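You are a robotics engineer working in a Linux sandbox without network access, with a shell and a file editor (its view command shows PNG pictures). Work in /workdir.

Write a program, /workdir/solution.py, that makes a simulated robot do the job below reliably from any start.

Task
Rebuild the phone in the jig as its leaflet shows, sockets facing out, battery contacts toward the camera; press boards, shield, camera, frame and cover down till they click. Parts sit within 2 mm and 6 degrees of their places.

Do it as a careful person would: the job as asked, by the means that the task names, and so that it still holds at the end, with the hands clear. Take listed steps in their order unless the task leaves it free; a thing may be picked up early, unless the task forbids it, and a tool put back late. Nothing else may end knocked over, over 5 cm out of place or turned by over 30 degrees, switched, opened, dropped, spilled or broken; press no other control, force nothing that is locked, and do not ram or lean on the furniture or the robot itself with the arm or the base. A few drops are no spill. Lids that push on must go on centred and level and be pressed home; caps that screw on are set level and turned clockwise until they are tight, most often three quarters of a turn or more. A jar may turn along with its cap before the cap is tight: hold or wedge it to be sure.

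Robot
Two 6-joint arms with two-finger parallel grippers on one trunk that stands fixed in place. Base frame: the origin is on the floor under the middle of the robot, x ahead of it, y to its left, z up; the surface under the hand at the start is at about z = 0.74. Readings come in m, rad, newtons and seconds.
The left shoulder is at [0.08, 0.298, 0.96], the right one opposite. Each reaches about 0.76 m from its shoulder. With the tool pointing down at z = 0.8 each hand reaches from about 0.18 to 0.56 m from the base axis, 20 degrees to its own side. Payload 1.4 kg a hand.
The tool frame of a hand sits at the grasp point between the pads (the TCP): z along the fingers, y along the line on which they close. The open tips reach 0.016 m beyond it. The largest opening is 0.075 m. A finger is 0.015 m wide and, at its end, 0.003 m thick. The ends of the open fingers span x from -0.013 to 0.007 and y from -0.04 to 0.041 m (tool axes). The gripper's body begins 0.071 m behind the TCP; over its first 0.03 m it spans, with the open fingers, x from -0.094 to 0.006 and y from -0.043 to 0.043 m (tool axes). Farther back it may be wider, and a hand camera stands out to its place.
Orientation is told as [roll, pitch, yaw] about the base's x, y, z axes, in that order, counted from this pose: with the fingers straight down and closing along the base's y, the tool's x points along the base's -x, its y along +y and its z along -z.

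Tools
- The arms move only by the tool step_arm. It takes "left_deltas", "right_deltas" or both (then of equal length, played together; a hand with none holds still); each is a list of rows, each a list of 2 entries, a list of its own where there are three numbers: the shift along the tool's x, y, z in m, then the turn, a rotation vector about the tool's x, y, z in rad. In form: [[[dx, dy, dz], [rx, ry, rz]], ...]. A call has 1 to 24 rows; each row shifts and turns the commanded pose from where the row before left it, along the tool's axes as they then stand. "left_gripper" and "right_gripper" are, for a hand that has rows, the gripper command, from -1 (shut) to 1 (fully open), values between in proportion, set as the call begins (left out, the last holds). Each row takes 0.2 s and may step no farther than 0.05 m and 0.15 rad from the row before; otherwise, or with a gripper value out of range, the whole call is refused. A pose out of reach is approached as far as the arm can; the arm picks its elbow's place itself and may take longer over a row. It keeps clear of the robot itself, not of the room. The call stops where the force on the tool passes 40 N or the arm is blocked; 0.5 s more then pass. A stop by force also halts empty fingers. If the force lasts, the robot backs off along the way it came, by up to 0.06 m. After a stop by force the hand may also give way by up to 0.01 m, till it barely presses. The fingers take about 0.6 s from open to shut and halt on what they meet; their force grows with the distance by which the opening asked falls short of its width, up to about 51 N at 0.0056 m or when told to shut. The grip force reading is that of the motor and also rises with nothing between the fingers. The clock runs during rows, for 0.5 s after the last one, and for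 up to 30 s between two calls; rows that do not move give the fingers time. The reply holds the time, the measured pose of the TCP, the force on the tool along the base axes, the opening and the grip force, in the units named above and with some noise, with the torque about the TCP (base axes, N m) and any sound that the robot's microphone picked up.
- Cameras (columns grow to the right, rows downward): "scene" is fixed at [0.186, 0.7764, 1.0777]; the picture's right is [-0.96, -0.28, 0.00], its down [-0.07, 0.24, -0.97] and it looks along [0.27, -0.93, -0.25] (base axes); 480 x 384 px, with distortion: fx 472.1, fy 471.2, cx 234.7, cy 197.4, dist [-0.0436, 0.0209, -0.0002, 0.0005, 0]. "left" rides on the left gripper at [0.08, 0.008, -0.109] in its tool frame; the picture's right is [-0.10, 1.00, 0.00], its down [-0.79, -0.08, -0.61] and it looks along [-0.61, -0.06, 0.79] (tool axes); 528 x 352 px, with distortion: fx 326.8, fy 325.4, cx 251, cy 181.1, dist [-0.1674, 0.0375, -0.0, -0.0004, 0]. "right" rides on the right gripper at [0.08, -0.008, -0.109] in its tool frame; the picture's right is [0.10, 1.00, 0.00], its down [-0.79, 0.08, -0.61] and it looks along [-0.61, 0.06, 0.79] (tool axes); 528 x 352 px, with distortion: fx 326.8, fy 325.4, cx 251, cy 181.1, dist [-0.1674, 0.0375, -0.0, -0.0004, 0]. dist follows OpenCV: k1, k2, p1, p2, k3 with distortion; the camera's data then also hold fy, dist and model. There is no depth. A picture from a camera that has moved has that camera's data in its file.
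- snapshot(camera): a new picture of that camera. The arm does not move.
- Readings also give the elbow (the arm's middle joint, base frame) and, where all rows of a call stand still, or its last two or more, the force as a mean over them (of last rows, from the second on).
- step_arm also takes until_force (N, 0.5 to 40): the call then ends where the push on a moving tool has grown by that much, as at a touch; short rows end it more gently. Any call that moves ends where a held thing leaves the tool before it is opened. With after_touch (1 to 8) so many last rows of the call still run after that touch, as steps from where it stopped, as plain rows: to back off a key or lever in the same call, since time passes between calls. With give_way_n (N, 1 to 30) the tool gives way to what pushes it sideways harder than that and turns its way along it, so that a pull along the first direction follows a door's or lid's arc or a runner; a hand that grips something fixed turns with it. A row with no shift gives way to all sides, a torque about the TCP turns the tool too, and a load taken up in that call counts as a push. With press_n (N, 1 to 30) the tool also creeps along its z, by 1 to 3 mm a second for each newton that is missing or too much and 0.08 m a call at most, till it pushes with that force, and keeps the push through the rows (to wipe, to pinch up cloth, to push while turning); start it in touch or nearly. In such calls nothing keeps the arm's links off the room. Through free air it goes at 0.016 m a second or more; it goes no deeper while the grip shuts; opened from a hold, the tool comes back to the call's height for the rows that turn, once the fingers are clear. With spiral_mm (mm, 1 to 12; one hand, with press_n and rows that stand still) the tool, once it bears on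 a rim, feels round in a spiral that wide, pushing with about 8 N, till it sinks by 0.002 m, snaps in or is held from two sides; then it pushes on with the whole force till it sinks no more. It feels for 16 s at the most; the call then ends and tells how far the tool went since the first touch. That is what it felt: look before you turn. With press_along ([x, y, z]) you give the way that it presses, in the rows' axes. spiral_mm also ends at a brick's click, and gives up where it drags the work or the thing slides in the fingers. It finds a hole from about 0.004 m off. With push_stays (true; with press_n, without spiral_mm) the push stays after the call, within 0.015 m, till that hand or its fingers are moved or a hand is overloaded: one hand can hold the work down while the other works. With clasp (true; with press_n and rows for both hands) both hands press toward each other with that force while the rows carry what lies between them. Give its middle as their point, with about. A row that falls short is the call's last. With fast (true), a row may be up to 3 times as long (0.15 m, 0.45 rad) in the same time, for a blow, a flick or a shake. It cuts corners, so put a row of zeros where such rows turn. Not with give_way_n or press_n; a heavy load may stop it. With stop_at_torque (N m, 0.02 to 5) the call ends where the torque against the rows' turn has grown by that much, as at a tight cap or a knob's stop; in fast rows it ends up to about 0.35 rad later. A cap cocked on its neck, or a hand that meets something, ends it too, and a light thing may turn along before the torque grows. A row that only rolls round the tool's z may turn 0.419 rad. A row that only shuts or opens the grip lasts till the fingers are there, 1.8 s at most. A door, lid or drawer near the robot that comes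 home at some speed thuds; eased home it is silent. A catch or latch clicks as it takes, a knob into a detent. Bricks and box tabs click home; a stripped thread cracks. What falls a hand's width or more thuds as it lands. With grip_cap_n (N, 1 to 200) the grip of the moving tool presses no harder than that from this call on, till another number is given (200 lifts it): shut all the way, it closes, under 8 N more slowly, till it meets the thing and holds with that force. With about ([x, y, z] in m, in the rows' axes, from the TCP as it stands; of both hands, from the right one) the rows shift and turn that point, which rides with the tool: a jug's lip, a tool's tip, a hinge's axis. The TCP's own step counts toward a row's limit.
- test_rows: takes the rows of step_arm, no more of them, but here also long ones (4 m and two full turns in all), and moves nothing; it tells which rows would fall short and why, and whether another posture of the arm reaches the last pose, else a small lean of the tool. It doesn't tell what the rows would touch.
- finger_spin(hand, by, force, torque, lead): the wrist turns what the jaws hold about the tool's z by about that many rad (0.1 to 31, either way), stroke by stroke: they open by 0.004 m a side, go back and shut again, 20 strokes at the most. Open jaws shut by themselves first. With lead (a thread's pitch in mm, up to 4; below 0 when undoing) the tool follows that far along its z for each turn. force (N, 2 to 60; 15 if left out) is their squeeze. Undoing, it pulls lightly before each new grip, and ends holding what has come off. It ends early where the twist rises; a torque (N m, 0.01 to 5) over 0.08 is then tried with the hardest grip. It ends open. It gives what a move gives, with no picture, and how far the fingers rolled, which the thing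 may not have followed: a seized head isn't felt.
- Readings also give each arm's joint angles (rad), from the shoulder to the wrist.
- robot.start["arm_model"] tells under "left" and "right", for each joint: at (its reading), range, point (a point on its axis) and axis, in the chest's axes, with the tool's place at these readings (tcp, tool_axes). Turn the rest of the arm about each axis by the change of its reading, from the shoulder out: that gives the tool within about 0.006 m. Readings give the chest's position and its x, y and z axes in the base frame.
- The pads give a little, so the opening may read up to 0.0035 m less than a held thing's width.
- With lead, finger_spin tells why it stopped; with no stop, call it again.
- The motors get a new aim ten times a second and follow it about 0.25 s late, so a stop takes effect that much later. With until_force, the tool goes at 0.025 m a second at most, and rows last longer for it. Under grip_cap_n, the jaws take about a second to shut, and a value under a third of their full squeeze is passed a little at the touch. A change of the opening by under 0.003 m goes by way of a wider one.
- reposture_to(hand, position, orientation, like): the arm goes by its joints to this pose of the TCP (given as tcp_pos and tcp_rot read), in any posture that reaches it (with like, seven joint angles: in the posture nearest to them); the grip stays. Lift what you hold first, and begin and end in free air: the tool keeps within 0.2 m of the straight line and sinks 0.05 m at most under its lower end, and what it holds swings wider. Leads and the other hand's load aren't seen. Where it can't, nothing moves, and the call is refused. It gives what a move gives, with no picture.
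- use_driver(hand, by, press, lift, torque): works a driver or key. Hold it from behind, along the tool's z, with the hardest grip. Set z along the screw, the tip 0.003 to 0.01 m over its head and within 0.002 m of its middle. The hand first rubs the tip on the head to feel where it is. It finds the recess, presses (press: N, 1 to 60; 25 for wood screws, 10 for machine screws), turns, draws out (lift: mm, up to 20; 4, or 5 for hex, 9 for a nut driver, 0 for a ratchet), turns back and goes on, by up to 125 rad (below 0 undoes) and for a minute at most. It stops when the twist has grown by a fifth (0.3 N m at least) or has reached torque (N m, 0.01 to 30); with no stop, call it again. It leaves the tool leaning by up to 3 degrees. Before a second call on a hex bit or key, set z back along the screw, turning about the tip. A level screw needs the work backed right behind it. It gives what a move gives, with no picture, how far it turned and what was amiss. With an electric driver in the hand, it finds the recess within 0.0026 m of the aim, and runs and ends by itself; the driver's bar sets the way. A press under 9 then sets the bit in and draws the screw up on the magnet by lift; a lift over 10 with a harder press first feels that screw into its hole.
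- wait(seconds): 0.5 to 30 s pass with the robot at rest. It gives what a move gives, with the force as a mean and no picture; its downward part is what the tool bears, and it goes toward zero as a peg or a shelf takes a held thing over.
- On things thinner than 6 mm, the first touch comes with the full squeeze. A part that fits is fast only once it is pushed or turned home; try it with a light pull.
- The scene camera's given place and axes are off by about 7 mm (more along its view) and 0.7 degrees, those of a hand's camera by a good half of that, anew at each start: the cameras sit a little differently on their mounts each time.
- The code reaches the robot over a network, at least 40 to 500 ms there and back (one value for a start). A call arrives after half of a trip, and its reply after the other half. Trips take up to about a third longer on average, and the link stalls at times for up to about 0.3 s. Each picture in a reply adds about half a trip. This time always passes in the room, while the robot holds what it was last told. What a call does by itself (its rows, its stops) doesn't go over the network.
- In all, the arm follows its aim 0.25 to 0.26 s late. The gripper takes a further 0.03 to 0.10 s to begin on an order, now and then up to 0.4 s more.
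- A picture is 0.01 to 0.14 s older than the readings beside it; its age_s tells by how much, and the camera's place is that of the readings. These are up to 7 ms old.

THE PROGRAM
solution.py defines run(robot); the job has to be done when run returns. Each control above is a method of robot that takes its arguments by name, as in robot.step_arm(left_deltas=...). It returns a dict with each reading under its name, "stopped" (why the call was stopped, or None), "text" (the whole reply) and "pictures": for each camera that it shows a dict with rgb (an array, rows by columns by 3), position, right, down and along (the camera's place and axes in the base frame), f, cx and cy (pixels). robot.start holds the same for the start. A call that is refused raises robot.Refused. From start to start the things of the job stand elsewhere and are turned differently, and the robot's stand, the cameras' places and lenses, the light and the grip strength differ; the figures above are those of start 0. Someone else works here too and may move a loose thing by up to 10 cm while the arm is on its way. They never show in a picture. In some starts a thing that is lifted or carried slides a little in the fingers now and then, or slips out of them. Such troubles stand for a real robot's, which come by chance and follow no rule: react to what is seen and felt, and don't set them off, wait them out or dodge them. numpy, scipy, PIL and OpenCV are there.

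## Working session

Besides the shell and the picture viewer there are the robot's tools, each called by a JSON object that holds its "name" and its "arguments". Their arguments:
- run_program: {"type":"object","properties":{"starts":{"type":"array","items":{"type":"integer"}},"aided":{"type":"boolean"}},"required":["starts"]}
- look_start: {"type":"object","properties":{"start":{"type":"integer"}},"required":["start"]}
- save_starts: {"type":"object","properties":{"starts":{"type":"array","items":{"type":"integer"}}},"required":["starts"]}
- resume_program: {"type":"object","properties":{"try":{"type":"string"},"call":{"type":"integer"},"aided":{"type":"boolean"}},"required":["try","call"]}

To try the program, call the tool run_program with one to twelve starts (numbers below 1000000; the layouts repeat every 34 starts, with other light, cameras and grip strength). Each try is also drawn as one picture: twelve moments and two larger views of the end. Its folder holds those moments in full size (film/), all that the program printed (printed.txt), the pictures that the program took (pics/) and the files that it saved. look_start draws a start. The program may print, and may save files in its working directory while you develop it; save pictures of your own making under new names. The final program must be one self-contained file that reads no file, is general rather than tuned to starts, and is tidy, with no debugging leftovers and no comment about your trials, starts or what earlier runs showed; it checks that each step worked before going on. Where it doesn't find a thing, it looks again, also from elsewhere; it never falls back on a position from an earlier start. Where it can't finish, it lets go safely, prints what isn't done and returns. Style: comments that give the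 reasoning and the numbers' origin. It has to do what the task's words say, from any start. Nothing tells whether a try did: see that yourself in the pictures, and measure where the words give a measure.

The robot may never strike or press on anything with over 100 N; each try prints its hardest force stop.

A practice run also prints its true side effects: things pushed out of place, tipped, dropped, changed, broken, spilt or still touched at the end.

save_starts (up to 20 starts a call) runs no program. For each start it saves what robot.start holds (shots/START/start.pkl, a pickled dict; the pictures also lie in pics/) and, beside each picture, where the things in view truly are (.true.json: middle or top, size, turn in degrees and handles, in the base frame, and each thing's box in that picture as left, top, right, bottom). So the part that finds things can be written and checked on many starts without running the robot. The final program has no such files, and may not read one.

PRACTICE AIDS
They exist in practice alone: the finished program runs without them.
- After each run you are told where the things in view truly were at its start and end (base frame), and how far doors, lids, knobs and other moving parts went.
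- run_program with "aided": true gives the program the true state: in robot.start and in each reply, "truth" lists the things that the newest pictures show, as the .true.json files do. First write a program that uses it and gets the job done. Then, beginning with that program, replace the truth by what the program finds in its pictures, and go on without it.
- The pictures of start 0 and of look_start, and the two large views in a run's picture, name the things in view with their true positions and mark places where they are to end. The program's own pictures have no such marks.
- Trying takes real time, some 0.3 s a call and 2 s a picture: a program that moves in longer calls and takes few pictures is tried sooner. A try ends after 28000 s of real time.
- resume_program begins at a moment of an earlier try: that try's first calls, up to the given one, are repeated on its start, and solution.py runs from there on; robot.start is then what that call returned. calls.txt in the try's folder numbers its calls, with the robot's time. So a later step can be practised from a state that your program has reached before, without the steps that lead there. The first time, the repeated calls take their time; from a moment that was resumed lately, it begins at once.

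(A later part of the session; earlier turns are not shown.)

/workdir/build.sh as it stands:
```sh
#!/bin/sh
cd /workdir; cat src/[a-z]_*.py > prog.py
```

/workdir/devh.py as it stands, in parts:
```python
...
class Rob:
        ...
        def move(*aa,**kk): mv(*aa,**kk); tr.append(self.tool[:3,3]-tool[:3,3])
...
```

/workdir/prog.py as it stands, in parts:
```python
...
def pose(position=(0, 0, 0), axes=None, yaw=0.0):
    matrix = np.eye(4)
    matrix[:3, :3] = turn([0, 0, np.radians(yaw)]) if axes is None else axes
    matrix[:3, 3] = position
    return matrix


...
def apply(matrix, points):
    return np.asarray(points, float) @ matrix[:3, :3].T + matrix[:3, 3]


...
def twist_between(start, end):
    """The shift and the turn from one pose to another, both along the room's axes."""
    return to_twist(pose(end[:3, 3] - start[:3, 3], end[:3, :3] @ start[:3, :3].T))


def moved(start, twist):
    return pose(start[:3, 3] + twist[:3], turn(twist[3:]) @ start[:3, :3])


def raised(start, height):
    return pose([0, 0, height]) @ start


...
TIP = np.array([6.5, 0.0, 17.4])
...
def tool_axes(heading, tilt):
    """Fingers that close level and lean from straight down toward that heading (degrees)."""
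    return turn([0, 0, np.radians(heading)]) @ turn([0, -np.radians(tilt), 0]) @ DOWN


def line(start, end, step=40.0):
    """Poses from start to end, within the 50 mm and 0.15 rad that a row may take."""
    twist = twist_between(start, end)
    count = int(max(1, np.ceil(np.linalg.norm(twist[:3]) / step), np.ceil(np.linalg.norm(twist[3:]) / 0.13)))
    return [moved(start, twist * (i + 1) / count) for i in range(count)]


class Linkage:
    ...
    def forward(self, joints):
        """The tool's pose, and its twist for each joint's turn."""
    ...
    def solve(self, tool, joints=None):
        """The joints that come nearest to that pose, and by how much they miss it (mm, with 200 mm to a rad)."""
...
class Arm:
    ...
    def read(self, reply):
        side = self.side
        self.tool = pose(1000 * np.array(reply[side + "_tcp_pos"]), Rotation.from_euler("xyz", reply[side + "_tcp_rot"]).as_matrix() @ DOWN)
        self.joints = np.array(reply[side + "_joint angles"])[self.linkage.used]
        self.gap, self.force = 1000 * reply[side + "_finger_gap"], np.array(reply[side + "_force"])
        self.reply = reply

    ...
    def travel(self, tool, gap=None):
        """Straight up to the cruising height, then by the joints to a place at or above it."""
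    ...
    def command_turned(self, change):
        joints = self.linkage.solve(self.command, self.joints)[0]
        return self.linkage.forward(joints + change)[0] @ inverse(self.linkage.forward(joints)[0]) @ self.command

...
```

View /workdir/runs/017_start0/film.png

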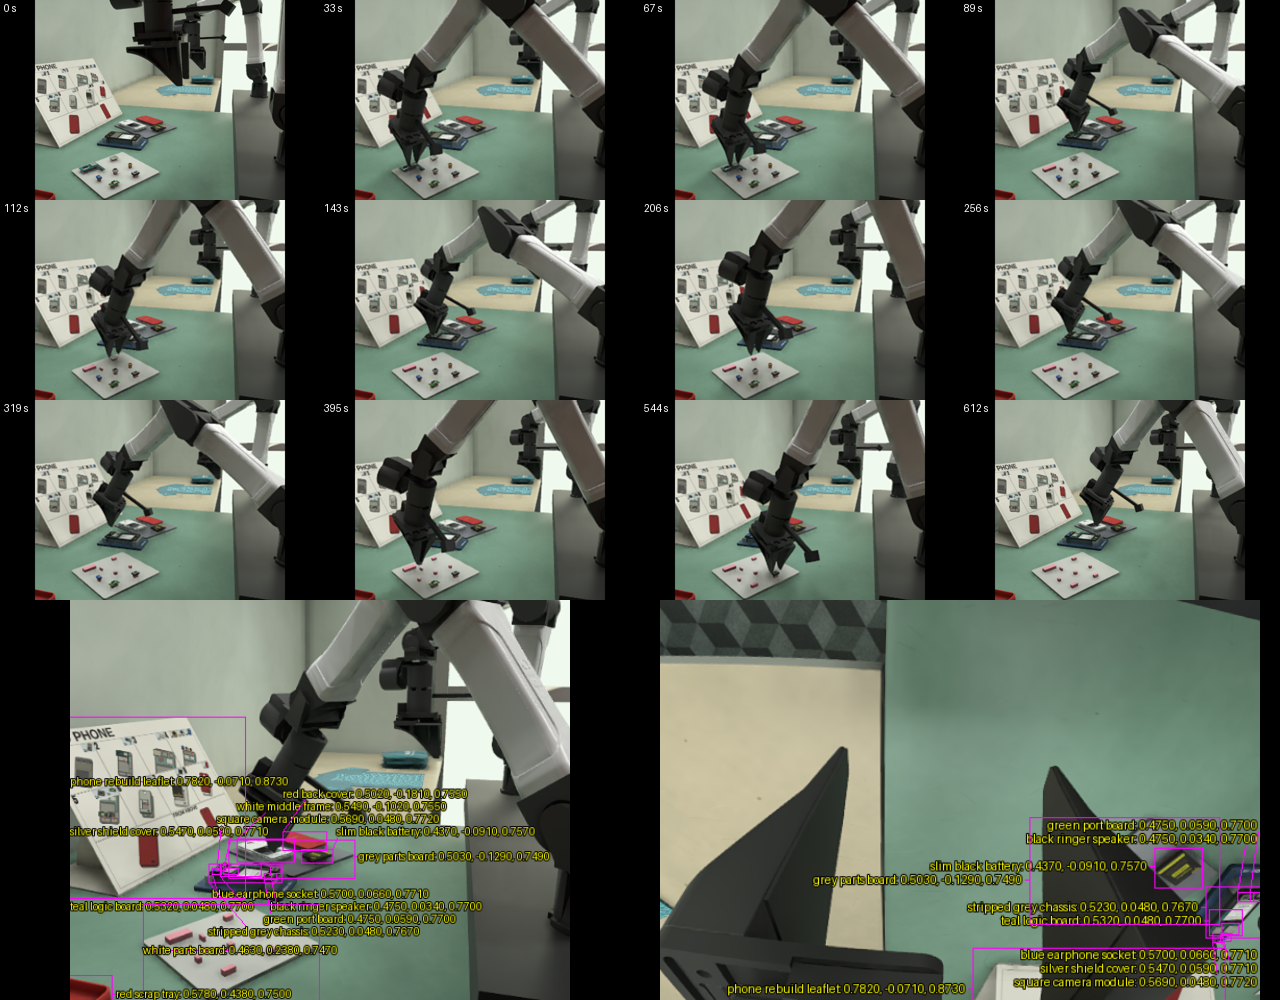

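```bash
cd /workdir && cat exp4.py; cat exp2.py; for r in 006_start0 008_start0 009_start0 010_start0 011_start0 012_start0 013_start0; do echo == $r; wc -l runs/$r/printed.txt; grep -v '^ look\|sight' runs/$r/printed.txt | head -14 | cut -c1-170; done
```

```text
from devh import *
def run(robot):
    R=Rob(robot); L=Arm(R,'left'); Rr=Arm(R,'right'); Rr.travel(pose([230,-400,930],tool_axes(0,0)))
    T=pose([530,60,850],tool_axes(0,32)); L.travel(T); L.move(line(L.command,T)); K=L.linkage
    q=lambda: K.solve(L.tool,L.joints)[0]
    def at(dq): return K.forward(q()+dq)[0]@inverse(K.forward(q())[0])@L.tool
    for j,As in ((0,(4,6,8,10,13)),(1,(16,20,24,28,33)),(2,(8,11,14,17,21)),(3,(8,11,14,18,23)),(4,(10,14,18,22,27))):
        for A in As:
            out=[]
            for s in (1,1,1,-1,-1,-1):
                q0=q(); t0=L.tool; e=np.eye(6)[j]*s*A*1e-3; z=at(0*e)
                L.move([z,at(e),z]); d=(q()-q0)*1000; out.append('%5.1f(%3.1f)'%(d[j],np.linalg.norm(L.tool[:3,3]-t0[:3,3])))
            print(j,A,' '.join(out))
from devh import *
def qof(arm,T=None):
    return arm.linkage.solve(arm.tool if T is None else T,arm.joints)[0]
def run(robot):
    R=Rob(robot); L=Arm(R,'left'); Rr=Arm(R,'right'); Rr.travel(pose([230,-400,930],tool_axes(0,0)))
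    D=[]
    T=pose([540,40,830],tool_axes(0,20)); L.travel(T); L.move(line(L.command,T)); K=L.linkage; q0=K.solve(T)[0]; J=K.forward(q0)[1]
    def at(dq): return K.forward(q0+dq)[0]@inverse(K.forward(q0)[0])@T
    up=np.linalg.solve(J,[0,0,1,0,0,0]); print('up',up*1000)
    diag=np.array([.5,-2.2,1.5,1.0,1.0,1.0])*1e-3; print('diag',J@diag)
    prof={'v2.6':(up,[15,28,28]+list(np.linspace(25,0,11))),'v7':(up,[15,28,28,21,14,7,0]),'v28':(up,[28,28,28,0]),'v45':(up,[45,45,45,45,0]),
      'd2.6':(diag,[15,28,28]+list(np.linspace(25,0,11))),'d7':(diag,[15,28,28,21,14,7,0]),'d28':(diag,[28,28,28,0]),'d1':(diag,[15,28,28,22]+list(np.linspace(16,0,20)))}
    for n,(d,zs) in prof.items():
        P=[];Q=[]
        for i in range(9):
            poses=[]; last=L.command
            for z in zs: poses+=line(last,at(d*z),49); last=poses[-1]
            L.move(poses); P.append(L.tool[:3,3]-T[:3,3]); Q.append(1000*(qof(L)-q0)); D.append((n,L.command,L.tool,L.reply))
        print(n,'mean',np.mean(P[1:],0),'sd',np.std(P[1:],0,ddof=1),'| q',np.mean(Q[1:],0).round(1),np.std(Q[1:],0,ddof=1).round(1),flush=True)
    # force reading against lag
    pickle.dump((R.start,D),open('d.pkl','wb'))
== 006_start0
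47 runs/006_start0/printed.txt
goq right [ 0.2  -0.45  0.95] err [-0.5  0.   0.7] [-0.11  0.8  -0.34] None [3.4, -1.8, 2.2] 1.4 []
goq left [0.7297 0.1491 0.9364] err [-0.8  4.2  5.5] [-0.17  0.06  0.91] None [1.5, 0.2, 0.4] 5.2 []
goq left [0.6897 0.1491 0.8564] err [ -0.9   1.8 -12.5] [0.07 1.27 0.28] None [5.9, -1.3, -2.4] 6.8 []
goq left [0.7297 0.0791 0.9364] err [-0.9  1.1  3.3] [ 0.18 -0.61 -0.34] None [-8.9, 3.4, -0.6] 8.3 []
goq left [0.6897 0.0791 0.8564] err [ -1.4   1.3 -15.2] [ 0.74  1.09 -0.36] None [5.6, -1.6, -1.9] 9.9 []
goq left [0.7297 0.0091 0.9364] err [-0.1  1.2 11. ] [-0.13 -1.36 -0.23] None [-8.3, 3.3, -1.3] 11.7 []
goq left [0.6897 0.0091 0.8564] err [ 2.   0.8 -3. ] [ 0.33 -0.18 -0.28] None [8.4, -4.5, -1.1] 13.2 []
unreachable [ 0.72971371 -0.05092495  0.9363711 ] 0.017463712508028882 [0.4931831  1.24998732 0.52149242 0.13524086 1.62355717 0.01894956]
goq left [ 0.6897 -0.0509  0.8564] err [0.9 0.9 9.7] [-0.2  -1.13 -0.21] None [-8.2, 4.6, 0.8] 14.6 []
goq left [0.42 0.2  0.9 ] err [ 3.2 -2.8 -2.4] [ 0.    0.17 -0.8 ] None [2.8, -1.1, -0.2] 17.9 []
low [0.54108413 0.22149301 0.77490505]
goq left [0.5411 0.2215 0.79  ] err [ 2.3 -0.2  6.3] [ 0.05 -0.35  0.59] None [-2.4, 0.3, 1.8] 19.8 []
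low [0.526334   0.23248749 0.77934812]
goq left [0.5263 0.2325 0.79  ] err [-0.   0.   4.1] [-0.7  -0.63  0.78] None [-7.4, 1.8, -0.4] 21.8 []
== 008_start0
7 runs/008_start0/printed.txt
goq right [ 0.2  -0.45  0.95] err [-0.1  0.   0.3] [-0.11  0.8  -0.34] None [3.4, -1.8, 2.3] 1.4 []
goq left [0.56 0.05 0.83] err [-1.7  2.2  4.6] [-0.09  0.29 -0.35] None [1.1, 0.0, 0.0] 4.3 []
[0.5595 0.051  0.829 ]
[0.5596 0.051  0.8291]
[0.5597 0.051  0.8292]
[0.5596 0.0506 0.8293]
[0.5597 0.0506 0.8294]
== 009_start0
57 runs/009_start0/printed.txt
goq right [   0.2   -0.5    0.9] err [  -0.1   -0.1    0.6] [  -0.2    0.8   -0.3] None [3.6, -2.0, 2.4] 1.4 []
goq left [   0.5    0.1    0.8] err [  -2.9    2.6    3.7] [   0.0    0.3   -0.2] None [-6.0, 4.3, 0.3] 4.3 []
zero       [  -3.1    2.3    3.8] [  -2.3  -18.6   16.3    4.9   -6.2   -4.5] [  -4.2    3.0    0.5] 5.2
zero       [  -3.0    2.3    3.8] [  -2.4  -18.5   16.1    4.7   -6.2   -4.6] [  -3.2    1.5    0.8] 6.0
zero       [  -3.0    2.2    3.8] [  -2.3  -18.4   16.0    4.7   -6.2   -4.5] [  -3.7    2.8    0.7] 6.9
zero       [  -2.9    2.2    3.8] [  -2.2  -18.4   16.0    4.1   -5.6   -4.1] [  -3.7    1.7    0.2] 7.8
zero       [  -2.9    2.2    3.8] [  -2.2  -18.4   16.0    4.1   -5.6   -4.1] [  -3.3    1.8    0.4] 8.7
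zero       [  -2.8    2.1    3.9] [  -2.2  -17.9   14.9    4.7   -5.6   -4.1] [  -3.0    1.0    0.0] 9.5
zero10     [  -2.6    1.8    4.1] [  -1.9  -17.8   14.2    4.5   -5.6   -4.1] [  -2.5    2.0   -0.1] 12.2
zero10     [  -2.5    1.7    4.1] [  -1.8  -17.9   14.6    3.3   -5.6   -4.2] [  -2.3    2.1    0.9] 14.9
wait       [  -2.4    1.7    4.2] [  -1.9  -17.9   14.4    3.3   -5.6   -4.2] [  -2.9    2.6    0.7] 16.6
wait       [  -2.4    1.6    4.2] [  -1.8  -17.4   13.4    3.9   -5.6   -4.2] [  -3.6    2.3   -0.1] 18.2
tiny       [  -2.3    1.6    4.2] [  -1.9  -17.1   13.0    3.9   -5.6   -4.2] [  -3.0    2.0    0.6] 19.1
tiny       [  -2.6    1.6    3.4] [  -1.6  -15.7   13.3    3.6   -5.6   -4.0] [  -4.0    3.1    0.0] 20.0
== 010_start0
10 runs/010_start0/printed.txt
goq right [   0.2   -0.5    0.9] err [  -0.1    0.0    0.3] [  -0.1    0.8   -0.3] None [3.4, -1.8, 2.3] 1.4 []
goq left [   0.5    0.1    0.8] err [  -2.1    1.9    4.1] [  -0.2    0.2   -0.3] None [-6.2, 4.4, 0.4] 4.4 []
0 [15, 3, 15, 15, 15, 15] [[  -2.7  -19.5   -5.1   -8.9   -4.0   -5.5]
 [   1.3   13.9    5.9    6.0    5.5    6.4]] 78.5
1 [15, 15, 15, 15, 15, 15] [[  -1.9  -18.5  -12.1   -6.0   -5.0   -6.0]
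 [  -1.0   14.0   -2.5    9.0    5.5    8.4]] 202.1
2 [15, 3, 15, 15, 15, 15] [[  -9.0  -32.2   17.4  -21.0  -14.1   -9.3]
 [  -3.3    4.3   31.9    6.0    5.0    5.3]] 392.0
3 [15, 15, 15, 15, 15, 15] [[  -7.9  -28.1    5.0  -26.4  -12.0  -10.3]
 [  -6.3    7.4   25.3    6.0    2.7    5.0]] 515.6
== 011_start0
73 runs/011_start0/printed.txt
left 0 20
  desc[6] miss [ 6.11 -0.39  5.98] rot [ 1.  -0.7  0.6] F [-1.4  0.6  1.6]
  desc[8] miss [-0.08  0.95 -0.17] rot [-0.  -0.3 -0.1] F [ 0.6 -0.5  1. ]
  desc[10] miss [-0.62  0.84  0.39] rot [-0.1 -0.2 -0.2] F [0.4 0.  2.7]
  desc[11] miss [0.78 0.74 2.89] rot [-0.1 -0.1 -0.1] F [-1.1  0.   4.1]
  desc[12] miss [0.28 0.74 2.79] rot [ 0.   0.1 -0.1] F [-0.4  0.   3.9]
  desc[13] miss [1.08 0.14 2.39] rot [-0.1  0.  -0.2] F [-2.  0.  4.]
  desc[14] miss [0.68 0.34 2.09] rot [-0.1  0.  -0.2] F [-2.5 -0.1  6.2]
  desc[15] miss [1.38 0.34 0.09] rot [-0.1 -0.1 -0.2] F [-2.2 -0.8  4.2]
hand vs plan [-1.54  0.87  0.37  0.17 -0.05 -0.15]
gap 15.2 12.7 moved [ 1.6 -0.8  0.3]
closed [ 0.14 -1.94 -0.27 -0.31 -0.05 -0.09]
lifted [-0.2   0.    0.33 -0.67  1.81  5.3 ] 15.2 [0.08 0.28 0.22 0.7  0.41 0.3 ]
  desc[23] miss [ 8.08 -0.79 21.81] rot [-0.7 -2.  -0.1] F [-0.5  0.2  1.4]
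== 012_start0
10 runs/012_start0/printed.txt
up [ 0.   -0.11 -3.75  3.86  0.   -0.  ]
diag [-0.33  0.02  0.7   0.   -0.    0.  ]
v2.6 mean [-0.36  0.74 -4.96] sd [0.57 0.69 2.06] | q [ -1.7  28.6 -38.2  25.3  -3.4  -3.4] [0.9 3.3 2.3 1.2 0.7 0.5]
v7 mean [-0.67  1.43 -7.62] sd [0.99 0.65 2.02] | q [ -2.6  34.9 -40.6  26.7  -3.8  -3.3] [1.4 2.  7.4 4.2 0.8 0.6]
v28 mean [ 0.86  0.65 -4.5 ] sd [0.81 0.71 2.17] | q [ -2.4  26.2 -34.7  18.5  -2.8  -3.4] [0.9 2.2 5.4 2.2 0.7 0.8]
v45 mean [-0.06  1.34 -7.95] sd [1.76 1.37 4.2 ] | q [ -2.8  39.3 -47.9  29.   -3.2  -3.9] [ 1.3 12.6 13.4 10.8  0.5  0.6]
d2.6 mean [ 0.96 -0.03  4.66] sd [0.79 0.58 0.61] | q [ 2.1 -6.2 -5.3  5.6 11.1  6.6] [0.4 3.8 7.9 5.  2.  3.1]
d7 mean [ 1.21 -0.45  4.75] sd [1.42 0.75 2.16] | q [ 2.6 -4.9 -8.   5.7 10.8  5.2] [ 0.5  5.9 14.3  6.3  1.8  2.6]
d28 mean [ 1.15 -0.54  7.4 ] sd [1.35 0.84 0.95] | q [  2.3 -16.    3.8  -0.6   8.3   1.7] [ 0.7  6.7 14.1  5.2  1.3  1.9]
d1 mean [3.24 2.5  8.84] sd [0.91 1.54 2.6 ] | q [ -3.5  -2.5 -28.6  23.5  12.8   7.1] [ 3.1  5.1 13.2 10.7  3.   2.1]
== 013_start0
56 runs/013_start0/printed.txt
left 0 30
  creep[8] True (1.1 0.2 4.3) (-0.1 0.4 1.4) F [-0.5 -0.2  0.4]
  creep[12] True (-1.0 0.5 0.1) (-1.0 -0.2 0.4) (0.1 0.0 0.8) F [ 0.  -0.6  2.1]
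  creep[18] True (0.5 -0.2 2.8) (1.7 -0.1 1.9) (0.7 0.1 0.7) (0.8 0.2 0.6) (0.7 -0.3 0.6) (0.8 -0.1 0.5) F [0.6 0.6 2. ]
hand vs plan [-0.52  0.79  0.42  0.4   0.07 -0.13]
gap 15.2 12.9 moved [0.2 0.4 0.2]
closed [-0.34 -0.06  0.03 -0.42  0.37  0.42]
lifted [-0.33 -0.19  0.01 -0.34  0.49  0.48] 15.2 [0.05 0.29 0.17 0.2  0.18 0.19]
  creep[29] True (2.6 0.1 10.0) (0.9 -0.6 4.4) (-0.2 0.1 1.1) F [-2.3  0.4  0.8]
  creep[35] True (-0.6 1.1 1.6) (-1.8 1.2 -1.8) (-0.0 -0.7 -0.5) (-0.0 -0.6 -0.8) (0.2 -0.2 -0.7) F [ 0.4  0.  -0.1]
off [ 0.63  0.12  2.01 -0.44  0.03  0.38]
CHECKPOINT a call 36 t=53.9 real=66
   [37] stopped='stopped in row 3 (left hand): it sank and bears again, or is held from two sides; the commanded pose is now the measured one' ['the left tool went since 
[-0.03  1.14  0.53 -0.32  0.23  0.49] [ 0.1 -0.5  0. ] 15.2
```

```bash
cd /workdir && cat > exp4.py <<'EOF'
from devh import *
SLACK=np.array([4.5,18,7,8,10,8])/1000
def q_of(L,T): return L.linkage.solve(T,L.joints)[0]
def miss_of(L,T): return np.r_[apply(T,TIP)-apply(L.tool,TIP),twist_between(L.tool,T)[3:]]
def good(m): return np.abs(m[:3]).max()<0.45 and np.abs(m[3:]).max()<0.025
def old(L,T,tr):
    for i in range(20):
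        m=miss_of(L,T); tr.append(m)
        if good(m): return i
        m=twist_between(L.tool,T); L.move(line(L.command,moved(L.command,m*[0.8,0.8,0.6,0.5,0.5,0.5]),2.5))
    return 20
def new(L,T,tr,gain=0.8,kick=0.65,frozen=(1,),relax=False,lever=25):
    for i in range(20):
        m=miss_of(L,T); tr.append(m)
        if good(m): return i
        tool,J=L.linkage.forward(L.joints); J=J.copy(); J[:3]+=np.cross(J[3:].T,tool[:3,:3]@TIP).T
        W=np.repeat([1,lever],3); A=W[:,None]*J
        d=np.linalg.solve(A.T@A+np.eye(6),A.T@(W*m)); use=np.ones(6,bool)
        for j in frozen:
            if abs(d[j])<{1:0.016,0:0.003}[j]: use[j]=False
        d=np.zeros(6); B=A[:,use]; d[use]=np.linalg.solve(B.T@B+10*np.eye(use.sum()),B.T@(W*m))
        act=np.abs(d)*np.linalg.norm(A,axis=0)>0.25
        way=np.where(act,np.sign(d),0 if relax else L.way*use)
        ch=gain*d*act+(way-L.way)*kick*SLACK; L.way=way
        q0=q_of(L,L.tool); L.move(line(L.command,L.command_turned(ch),6 if not relax else 12))
        LOG.append((q_of(L,L.command)-q0,q_of(L,L.tool)-q0,d))
    return 20
LOG=[]
def run(robot):
    R=Rob(robot); L=Arm(R,'left'); Rr=Arm(R,'right'); Rr.travel(pose([230,-400,930],tool_axes(0,0)))
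    rng=np.random.default_rng(1)
    modes={'old':old,'j1':new,'j01':lambda L,T,tr:new(L,T,tr,frozen=(0,1)),'j01relax':lambda L,T,tr:new(L,T,tr,frozen=(0,1),relax=True),'j01g.5':lambda L,T,tr:new(L,T,tr,gain=.5,frozen=(0,1))}
    res={k:[] for k in modes}
    for T in (pose([560,40,830],tool_axes(0,30)),pose([460,240,830],tool_axes(-25,30)),pose([620,-30,830],tool_axes(0,42))):
        L.travel(T)
        for k,f in modes.items():
            L.move(line(L.command,raised(T,30),10)); q0=q_of(L,L.tool); L.move(line(L.command,raised(T,5),5)); L.way=np.sign(q_of(L,L.tool)-q0)
            G=T
            for n in range(5):
                tr=[]; steps=f(L,G,tr); tr=np.array(tr)
                res[k].append((steps,np.linalg.norm(tr[2:,:3],axis=1).max() if len(tr)>2 else 0,n))
                G=pose(rng.uniform(-1.5,1.5,3))@T
    for k,v in res.items(): print(k,'steps',[a[0] for a in v],'mean',np.mean([a[0] for a in v]).round(1),'exc',np.array([a[1] for a in v]).round(1))
    pickle.dump(LOG,open('log.pkl','wb'))
EOF
./build.sh; cat solution.py
```

```text
import sys; sys.path.insert(0,'/workdir')
from exp4 import run
```

{"name": "run_program", "arguments": {"starts": [0,7], "aided": true}}

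```text
start 0: the program crashed; ended at 691 s after 689 calls; force stops 1, the hardest at 40 N; side effects: none; picture: runs/019_start0/film.png
truly, at the start (base frame, m): blue earphone socket middle [0.48, 0.293, 0.756], turned -121.0 degrees; round gold buzzer motor middle [0.431, 0.211, 0.756], turned -121.0 degrees; black ringer speaker middle [0.4, 0.25, 0.756], turned -121.0 degrees; slim black battery middle [0.437, -0.091, 0.757], turned -30.0 degrees; teal logic board middle [0.521, 0.257, 0.756], turned -121.0 degrees; silver shield cover middle [0.494, 0.18, 0.753], turned -121.0 degrees; square camera module middle [0.455, 0.252, 0.758], turned -121.0 degrees; green port board middle [0.433, 0.305, 0.756], turned -121.0 degrees; white middle frame middle [0.549, -0.102, 0.755], turned -120.0 degrees; red back cover middle [0.502, -0.181, 0.755], turned -120.0 degrees; white parts board middle [0.463, 0.238, 0.747], turned -121.0 degrees; cracked display middle [0.453, 0.453, 0.756], turned -90.0 degrees; black spares board middle [0.453, 0.453, 0.747], turned -90.0 degrees; grey parts board middle [0.503, -0.129, 0.749], turned -120.0 degrees; stripped grey chassis middle [0.523, 0.048, 0.767], turned -90.0 degrees; red scrap tray middle [0.578, 0.438, 0.75], turned -90.0 degrees
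truly, at the end (base frame, m): blue earphone socket middle [0.48, 0.293, 0.756], turned -121.0 degrees; round gold buzzer motor middle [0.431, 0.211, 0.756], turned -121.0 degrees; black ringer speaker middle [0.4, 0.25, 0.756], turned -121.0 degrees; slim black battery middle [0.437, -0.091, 0.757], turned -30.0 degrees; teal logic board middle [0.521, 0.257, 0.756], turned -121.0 degrees; silver shield cover middle [0.494, 0.18, 0.753], turned -121.0 degrees; square camera module middle [0.455, 0.252, 0.758], turned -121.0 degrees; green port board middle [0.433, 0.305, 0.756], turned -121.0 degrees; white middle frame middle [0.549, -0.102, 0.755], turned -120.0 degrees; red back cover middle [0.502, -0.181, 0.755], turned -120.0 degrees; stripped grey chassis middle [0.517, 0.053, 0.768], turned -95.0 degrees; white parts board middle [0.463, 0.238, 0.747], turned -121.0 degrees; grey parts board middle [0.503, -0.129, 0.749], turned -120.0 degrees; phone rebuild leaflet middle [0.782, -0.071, 0.873], turned -96.0 degrees; red scrap tray middle [0.578, 0.438, 0.75], turned -90.0 degrees; cracked display middle [0.453, 0.453, 0.756], turned -90.0 degrees
] stopped=None ['left hand out of reach, approached as far as the arm can: row 3 (row 3: the arm is stretched; short by 0.004 m and 0.0 rad)']
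   [678] stopped=None ['left hand out of reach, approached as far as the arm can: row 4 (row 4: the arm is stretched; short by 0.004 m and 0.0 rad)']
   [679] stopped=None ['left hand out of reach, approached as far as the arm can: row 2 (row 2: the arm is stretched; short by 0.004 m and 0.0 rad)']
   [680] stopped=None ['left hand out of reach, approached as far as the arm can: row 2 (row 2: the arm is stretched; short by 0.005 m and 0.017 rad)']
   [682] stopped=None ['left hand out of reach, approached as far as the arm can: row 4 (row 4: the arm is stretched; short by 0.003 m and 0.0 rad)']
   [683] stopped=None ['left hand out of reach, approached as far as the arm can: row 2 (row 2: the arm is stretched; short by 0.003 m and 0.0 rad)']
   [684] stopped=None ['left hand out of reach, approached as far as the arm can: row 2 (row 2: the arm is stretched; short by 0.004 m and 0.0 rad)']
   [685] stopped=None ['left hand out of reach, approached as far as the arm can: row 2 (row 2: the arm is stretched; short by 0.004 m and 0.0 rad)']
   [686] stopped=None ['left hand out of reach, approached as far as the arm can: row 2 (row 2: the arm is stretched; short by 0.004 m and 0.0 rad)']
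   [687] stopped=None ['left hand out of reach, approached as far as the arm can: row 2 (row 2: the arm is stretched; short by 0.004 m and 0.0 rad)']
   [689] stopped='stopped in row 5 (left hand): the force on the tool passed its limit at 40 N (the readings are from after the stop); the commanded pose is now the measured one' ['stops so far: 1, the hardest at 40 N']
Traceback (most recent call last):
  File "/workdir/exp4.py", line 37, in run
    L.move(line(L.command,raised(T,30),10)); q0=q_of(L,L.tool); L.move(line(L.command,raised(T,5),5)); L.way=np.sign(q_of(L,L.tool)-q0)
    ~~~~~~^^^^^^^^^^^^^^^^^^^^^^^^^^^^^^^^^
  File "/workdir/prog.py", line 774, in move
    raise Trouble(f"the {self.side} arm was stopped: {stopped}")
prog.Trouble: the left arm was stopped: stopped in row 5 (left hand): the force on the tool passed its limit at 40 N (the readings are from after the stop); the commanded pose is now the measured one

start 7: the program crashed; ended at 705 s after 688 calls; force stops 1, the hardest at 41 N; side effects: none; picture: runs/019_start7/film.png
truly, at the start (base frame, m): blue earphone socket middle [0.509, 0.185, 0.756], turned -87.0 degrees; round gold buzzer motor middle [0.514, 0.089, 0.756], turned -87.0 degrees; black ringer speaker middle [0.467, 0.105, 0.756], turned -87.0 degrees; slim black battery middle [0.395, -0.159, 0.757], turned -19.0 degrees; teal logic board middle [0.563, 0.177, 0.756], turned -87.0 degrees; silver shield cover middle [0.584, 0.098, 0.753], turned -87.0 degrees; square camera module middle [0.512, 0.137, 0.758], turned -87.0 degrees; green port board middle [0.464, 0.168, 0.756], turned -87.0 degrees; white middle frame middle [0.507, -0.15, 0.755], turned -109.0 degrees; red back cover middle [0.475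, -0.236, 0.755], turned -109.0 degrees; cracked display middle [0.453, 0.403, 0.756], turned -90.0 degrees; white key mat middle [0.484, 0.538, 0.778], turned -90.0 degrees; grey parts board middle [0.466, -0.184, 0.749], turned -109.0 degrees; black spares board middle [0.453, 0.403, 0.747], turned -90.0 degrees; stripped grey chassis middle [0.523, -0.002, 0.767], turned -90.0 degrees; orange front cover middle [0.508, 0.538, 0.776], turned -90.0 degrees
truly, at the end (base frame, m): blue earphone socket middle [0.509, 0.185, 0.756], turned -87.0 degrees; round gold buzzer motor middle [0.514, 0.089, 0.756], turned -87.0 degrees; black ringer speaker middle [0.467, 0.105, 0.756], turned -87.0 degrees; slim black battery middle [0.395, -0.159, 0.757], turned -19.0 degrees; teal logic board middle [0.563, 0.177, 0.756], turned -87.0 degrees; silver shield cover middle [0.584, 0.098, 0.753], turned -87.0 degrees; square camera module middle [0.512, 0.137, 0.758], turned -87.0 degrees; green port board middle [0.464, 0.168, 0.756], turned -87.0 degrees; white middle frame middle [0.507, -0.15, 0.755], turned -109.0 degrees; red back cover middle [0.475, -0.236, 0.755], turned -109.0 degrees; white parts board middle [0.526, 0.129, 0.747], turned -87.0 degrees; stripped grey chassis middle [0.523, -0.002, 0.767], turned -90.0 degrees; phone rebuild leaflet middle [0.765, 0.022, 0.873], turned -85.0 degrees; grey parts board middle [0.466, -0.184, 0.749], turned -109.0 degrees; red scrap tray middle [0.578, 0.388, 0.75], turned -90.0 degrees; cracked display middle [0.453, 0.403, 0.756], turned -90.0 degrees
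] stopped=None ['left hand out of reach, approached as far as the arm can: row 2 (row 2: the arm is stretched; short by 0.004 m and 0.0 rad)']
   [678] stopped=None ['left hand out of reach, approached as far as the arm can: row 2 (row 2: the arm is stretched; short by 0.005 m and 0.0 rad)']
   [679] stopped=None ['left hand out of reach, approached as far as the arm can: row 3 (row 3: the arm is stretched; short by 0.004 m and 0.0 rad)']
   [680] stopped=None ['left hand out of reach, approached as far as the arm can: row 2 (row 2: the arm is stretched; short by 0.004 m and 0.0 rad)']
   [681] stopped=None ['left hand out of reach, approached as far as the arm can: row 2 (row 2: the arm is stretched; short by 0.005 m and 0.0 rad)']
   [682] stopped=None ['left hand out of reach, approached as far as the arm can: row 2 (row 2: the arm is stretched; short by 0.004 m and 0.0 rad)']
   [683] stopped=None ['left hand out of reach, approached as far as the arm can: row 3 (row 3: the arm is stretched; short by 0.004 m and 0.017 rad)']
   [684] stopped=None ['left hand out of reach, approached as far as the arm can: row 4 (row 4: the arm is stretched; short by 0.004 m and 0.0 rad)']
   [685] stopped=None ['left hand out of reach, approached as far as the arm can: row 3 (row 3: the arm is stretched; short by 0.005 m and 0.0 rad)']
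   [686] stopped=None ['left hand out of reach, approached as far as the arm can: row 1 (row 1: the arm is stretched; short by 0.003 m and 0.0 rad)']
   [688] stopped='stopped in row 9 (left hand): the force on the tool passed its limit at 41 N (the readings are from after the stop); the commanded pose is now the measured one' ['stops so far: 1, the hardest at 41 N']
Traceback (most recent call last):
  File "/workdir/exp4.py", line 37, in run
    L.move(line(L.command,raised(T,30),10)); q0=q_of(L,L.tool); L.move(line(L.command,raised(T,5),5)); L.way=np.sign(q_of(L,L.tool)-q0)
    ~~~~~~^^^^^^^^^^^^^^^^^^^^^^^^^^^^^^^^^
  File "/workdir/prog.py", line 774, in move
    raise Trouble(f"the {self.side} arm was stopped: {stopped}")
prog.Trouble: the left arm was stopped: stopped in row 9 (left hand): the force on the tool passed its limit at 41 N (the readings are from after the stop); the commanded pose is now the measured one
```

```bash
cd /workdir && sed -n 1,12p runs/019_start0/calls.txt | cut -c1-250; head -5 runs/019_start0/printed.txt | cut -c1-150; head -3 runs/019_start7/printed.txt | cut -c1-150; ls runs/019_start0; python3 - <<'EOF'
import re
for s in (0,7):
    L=open(f'/workdir/runs/019_start{s}/calls.txt').read().split('\n')
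    ts=[]
    for l in L:
        m=re.findall(r'[\d.]+',l)
        if len(m)>1: ts.append(float(m[1]))
    import numpy as np
    d=np.diff(ts); print(np.flatnonzero(d>1.45)[:60])
EOF
```

```text
1 2.0 s step_arm
2 5.6 s step_arm
3 7.1 s step_arm
4 8.7 s step_arm
5 10.2 s step_arm
6 11.3 s step_arm
7 12.1 s step_arm
8 13.0 s step_arm
9 13.9 s step_arm
10 14.8 s step_arm
11 15.6 s step_arm
12 16.5 s step_arm
   [586] stopped=None ['left hand out of reach, approached as far as the arm can: row 2 (row 2: the arm is stretched; short by 0.009 m and 0.0 rad)']
   [588] stopped=None ['left hand out of reach, approached as far as the arm can: row 8 (row 8: the arm is stretched; short by 0.004 m and 0.0 rad)']
   [589] stopped=None ['left hand out of reach, approached as far as the arm can: row 3 (row 3: the arm is stretched; short by 0.004 m and 0.0 rad)']
   [590] stopped=None ['left hand out of reach, approached as far as the arm can: row 2 (row 2: the arm is stretched; short by 0.004 m and 0.0 rad)']
   [591] stopped=None ['left hand out of reach, approached as far as the arm can: row 4 (row 4: the arm is stretched; short by 0.004 m and 0.0 rad)']
   [585] stopped=None ['left hand out of reach, approached as far as the arm can: row 2 (row 2: the arm is stretched; short by 0.006 m and 0.0 rad)']
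   [587] stopped=None ['left hand out of reach, approached as far as the arm can: row 5 (row 5: the arm is stretched; short by 0.004 m and 0.0 rad)']
   [588] stopped=None ['left hand out of reach, approached as far as the arm can: row 1 (row 1: the arm is stretched; short by 0.003 m and 0.0 rad)']
calls.txt
film
film.png
pics
printed.txt
solution.py
[  0   1   2   3  53 136 137 222 282 283 370 372 426 479 480 515 552 583
 585 586 609 618 627 643 662 670 673 676 680 686 687]
[  0   1   2  33 135 226 293 294 364 365 366 427 428 450 451 478 479 539
 540 582 584 585 592 593 600 608 616 644 650 670 682 685 686]
```

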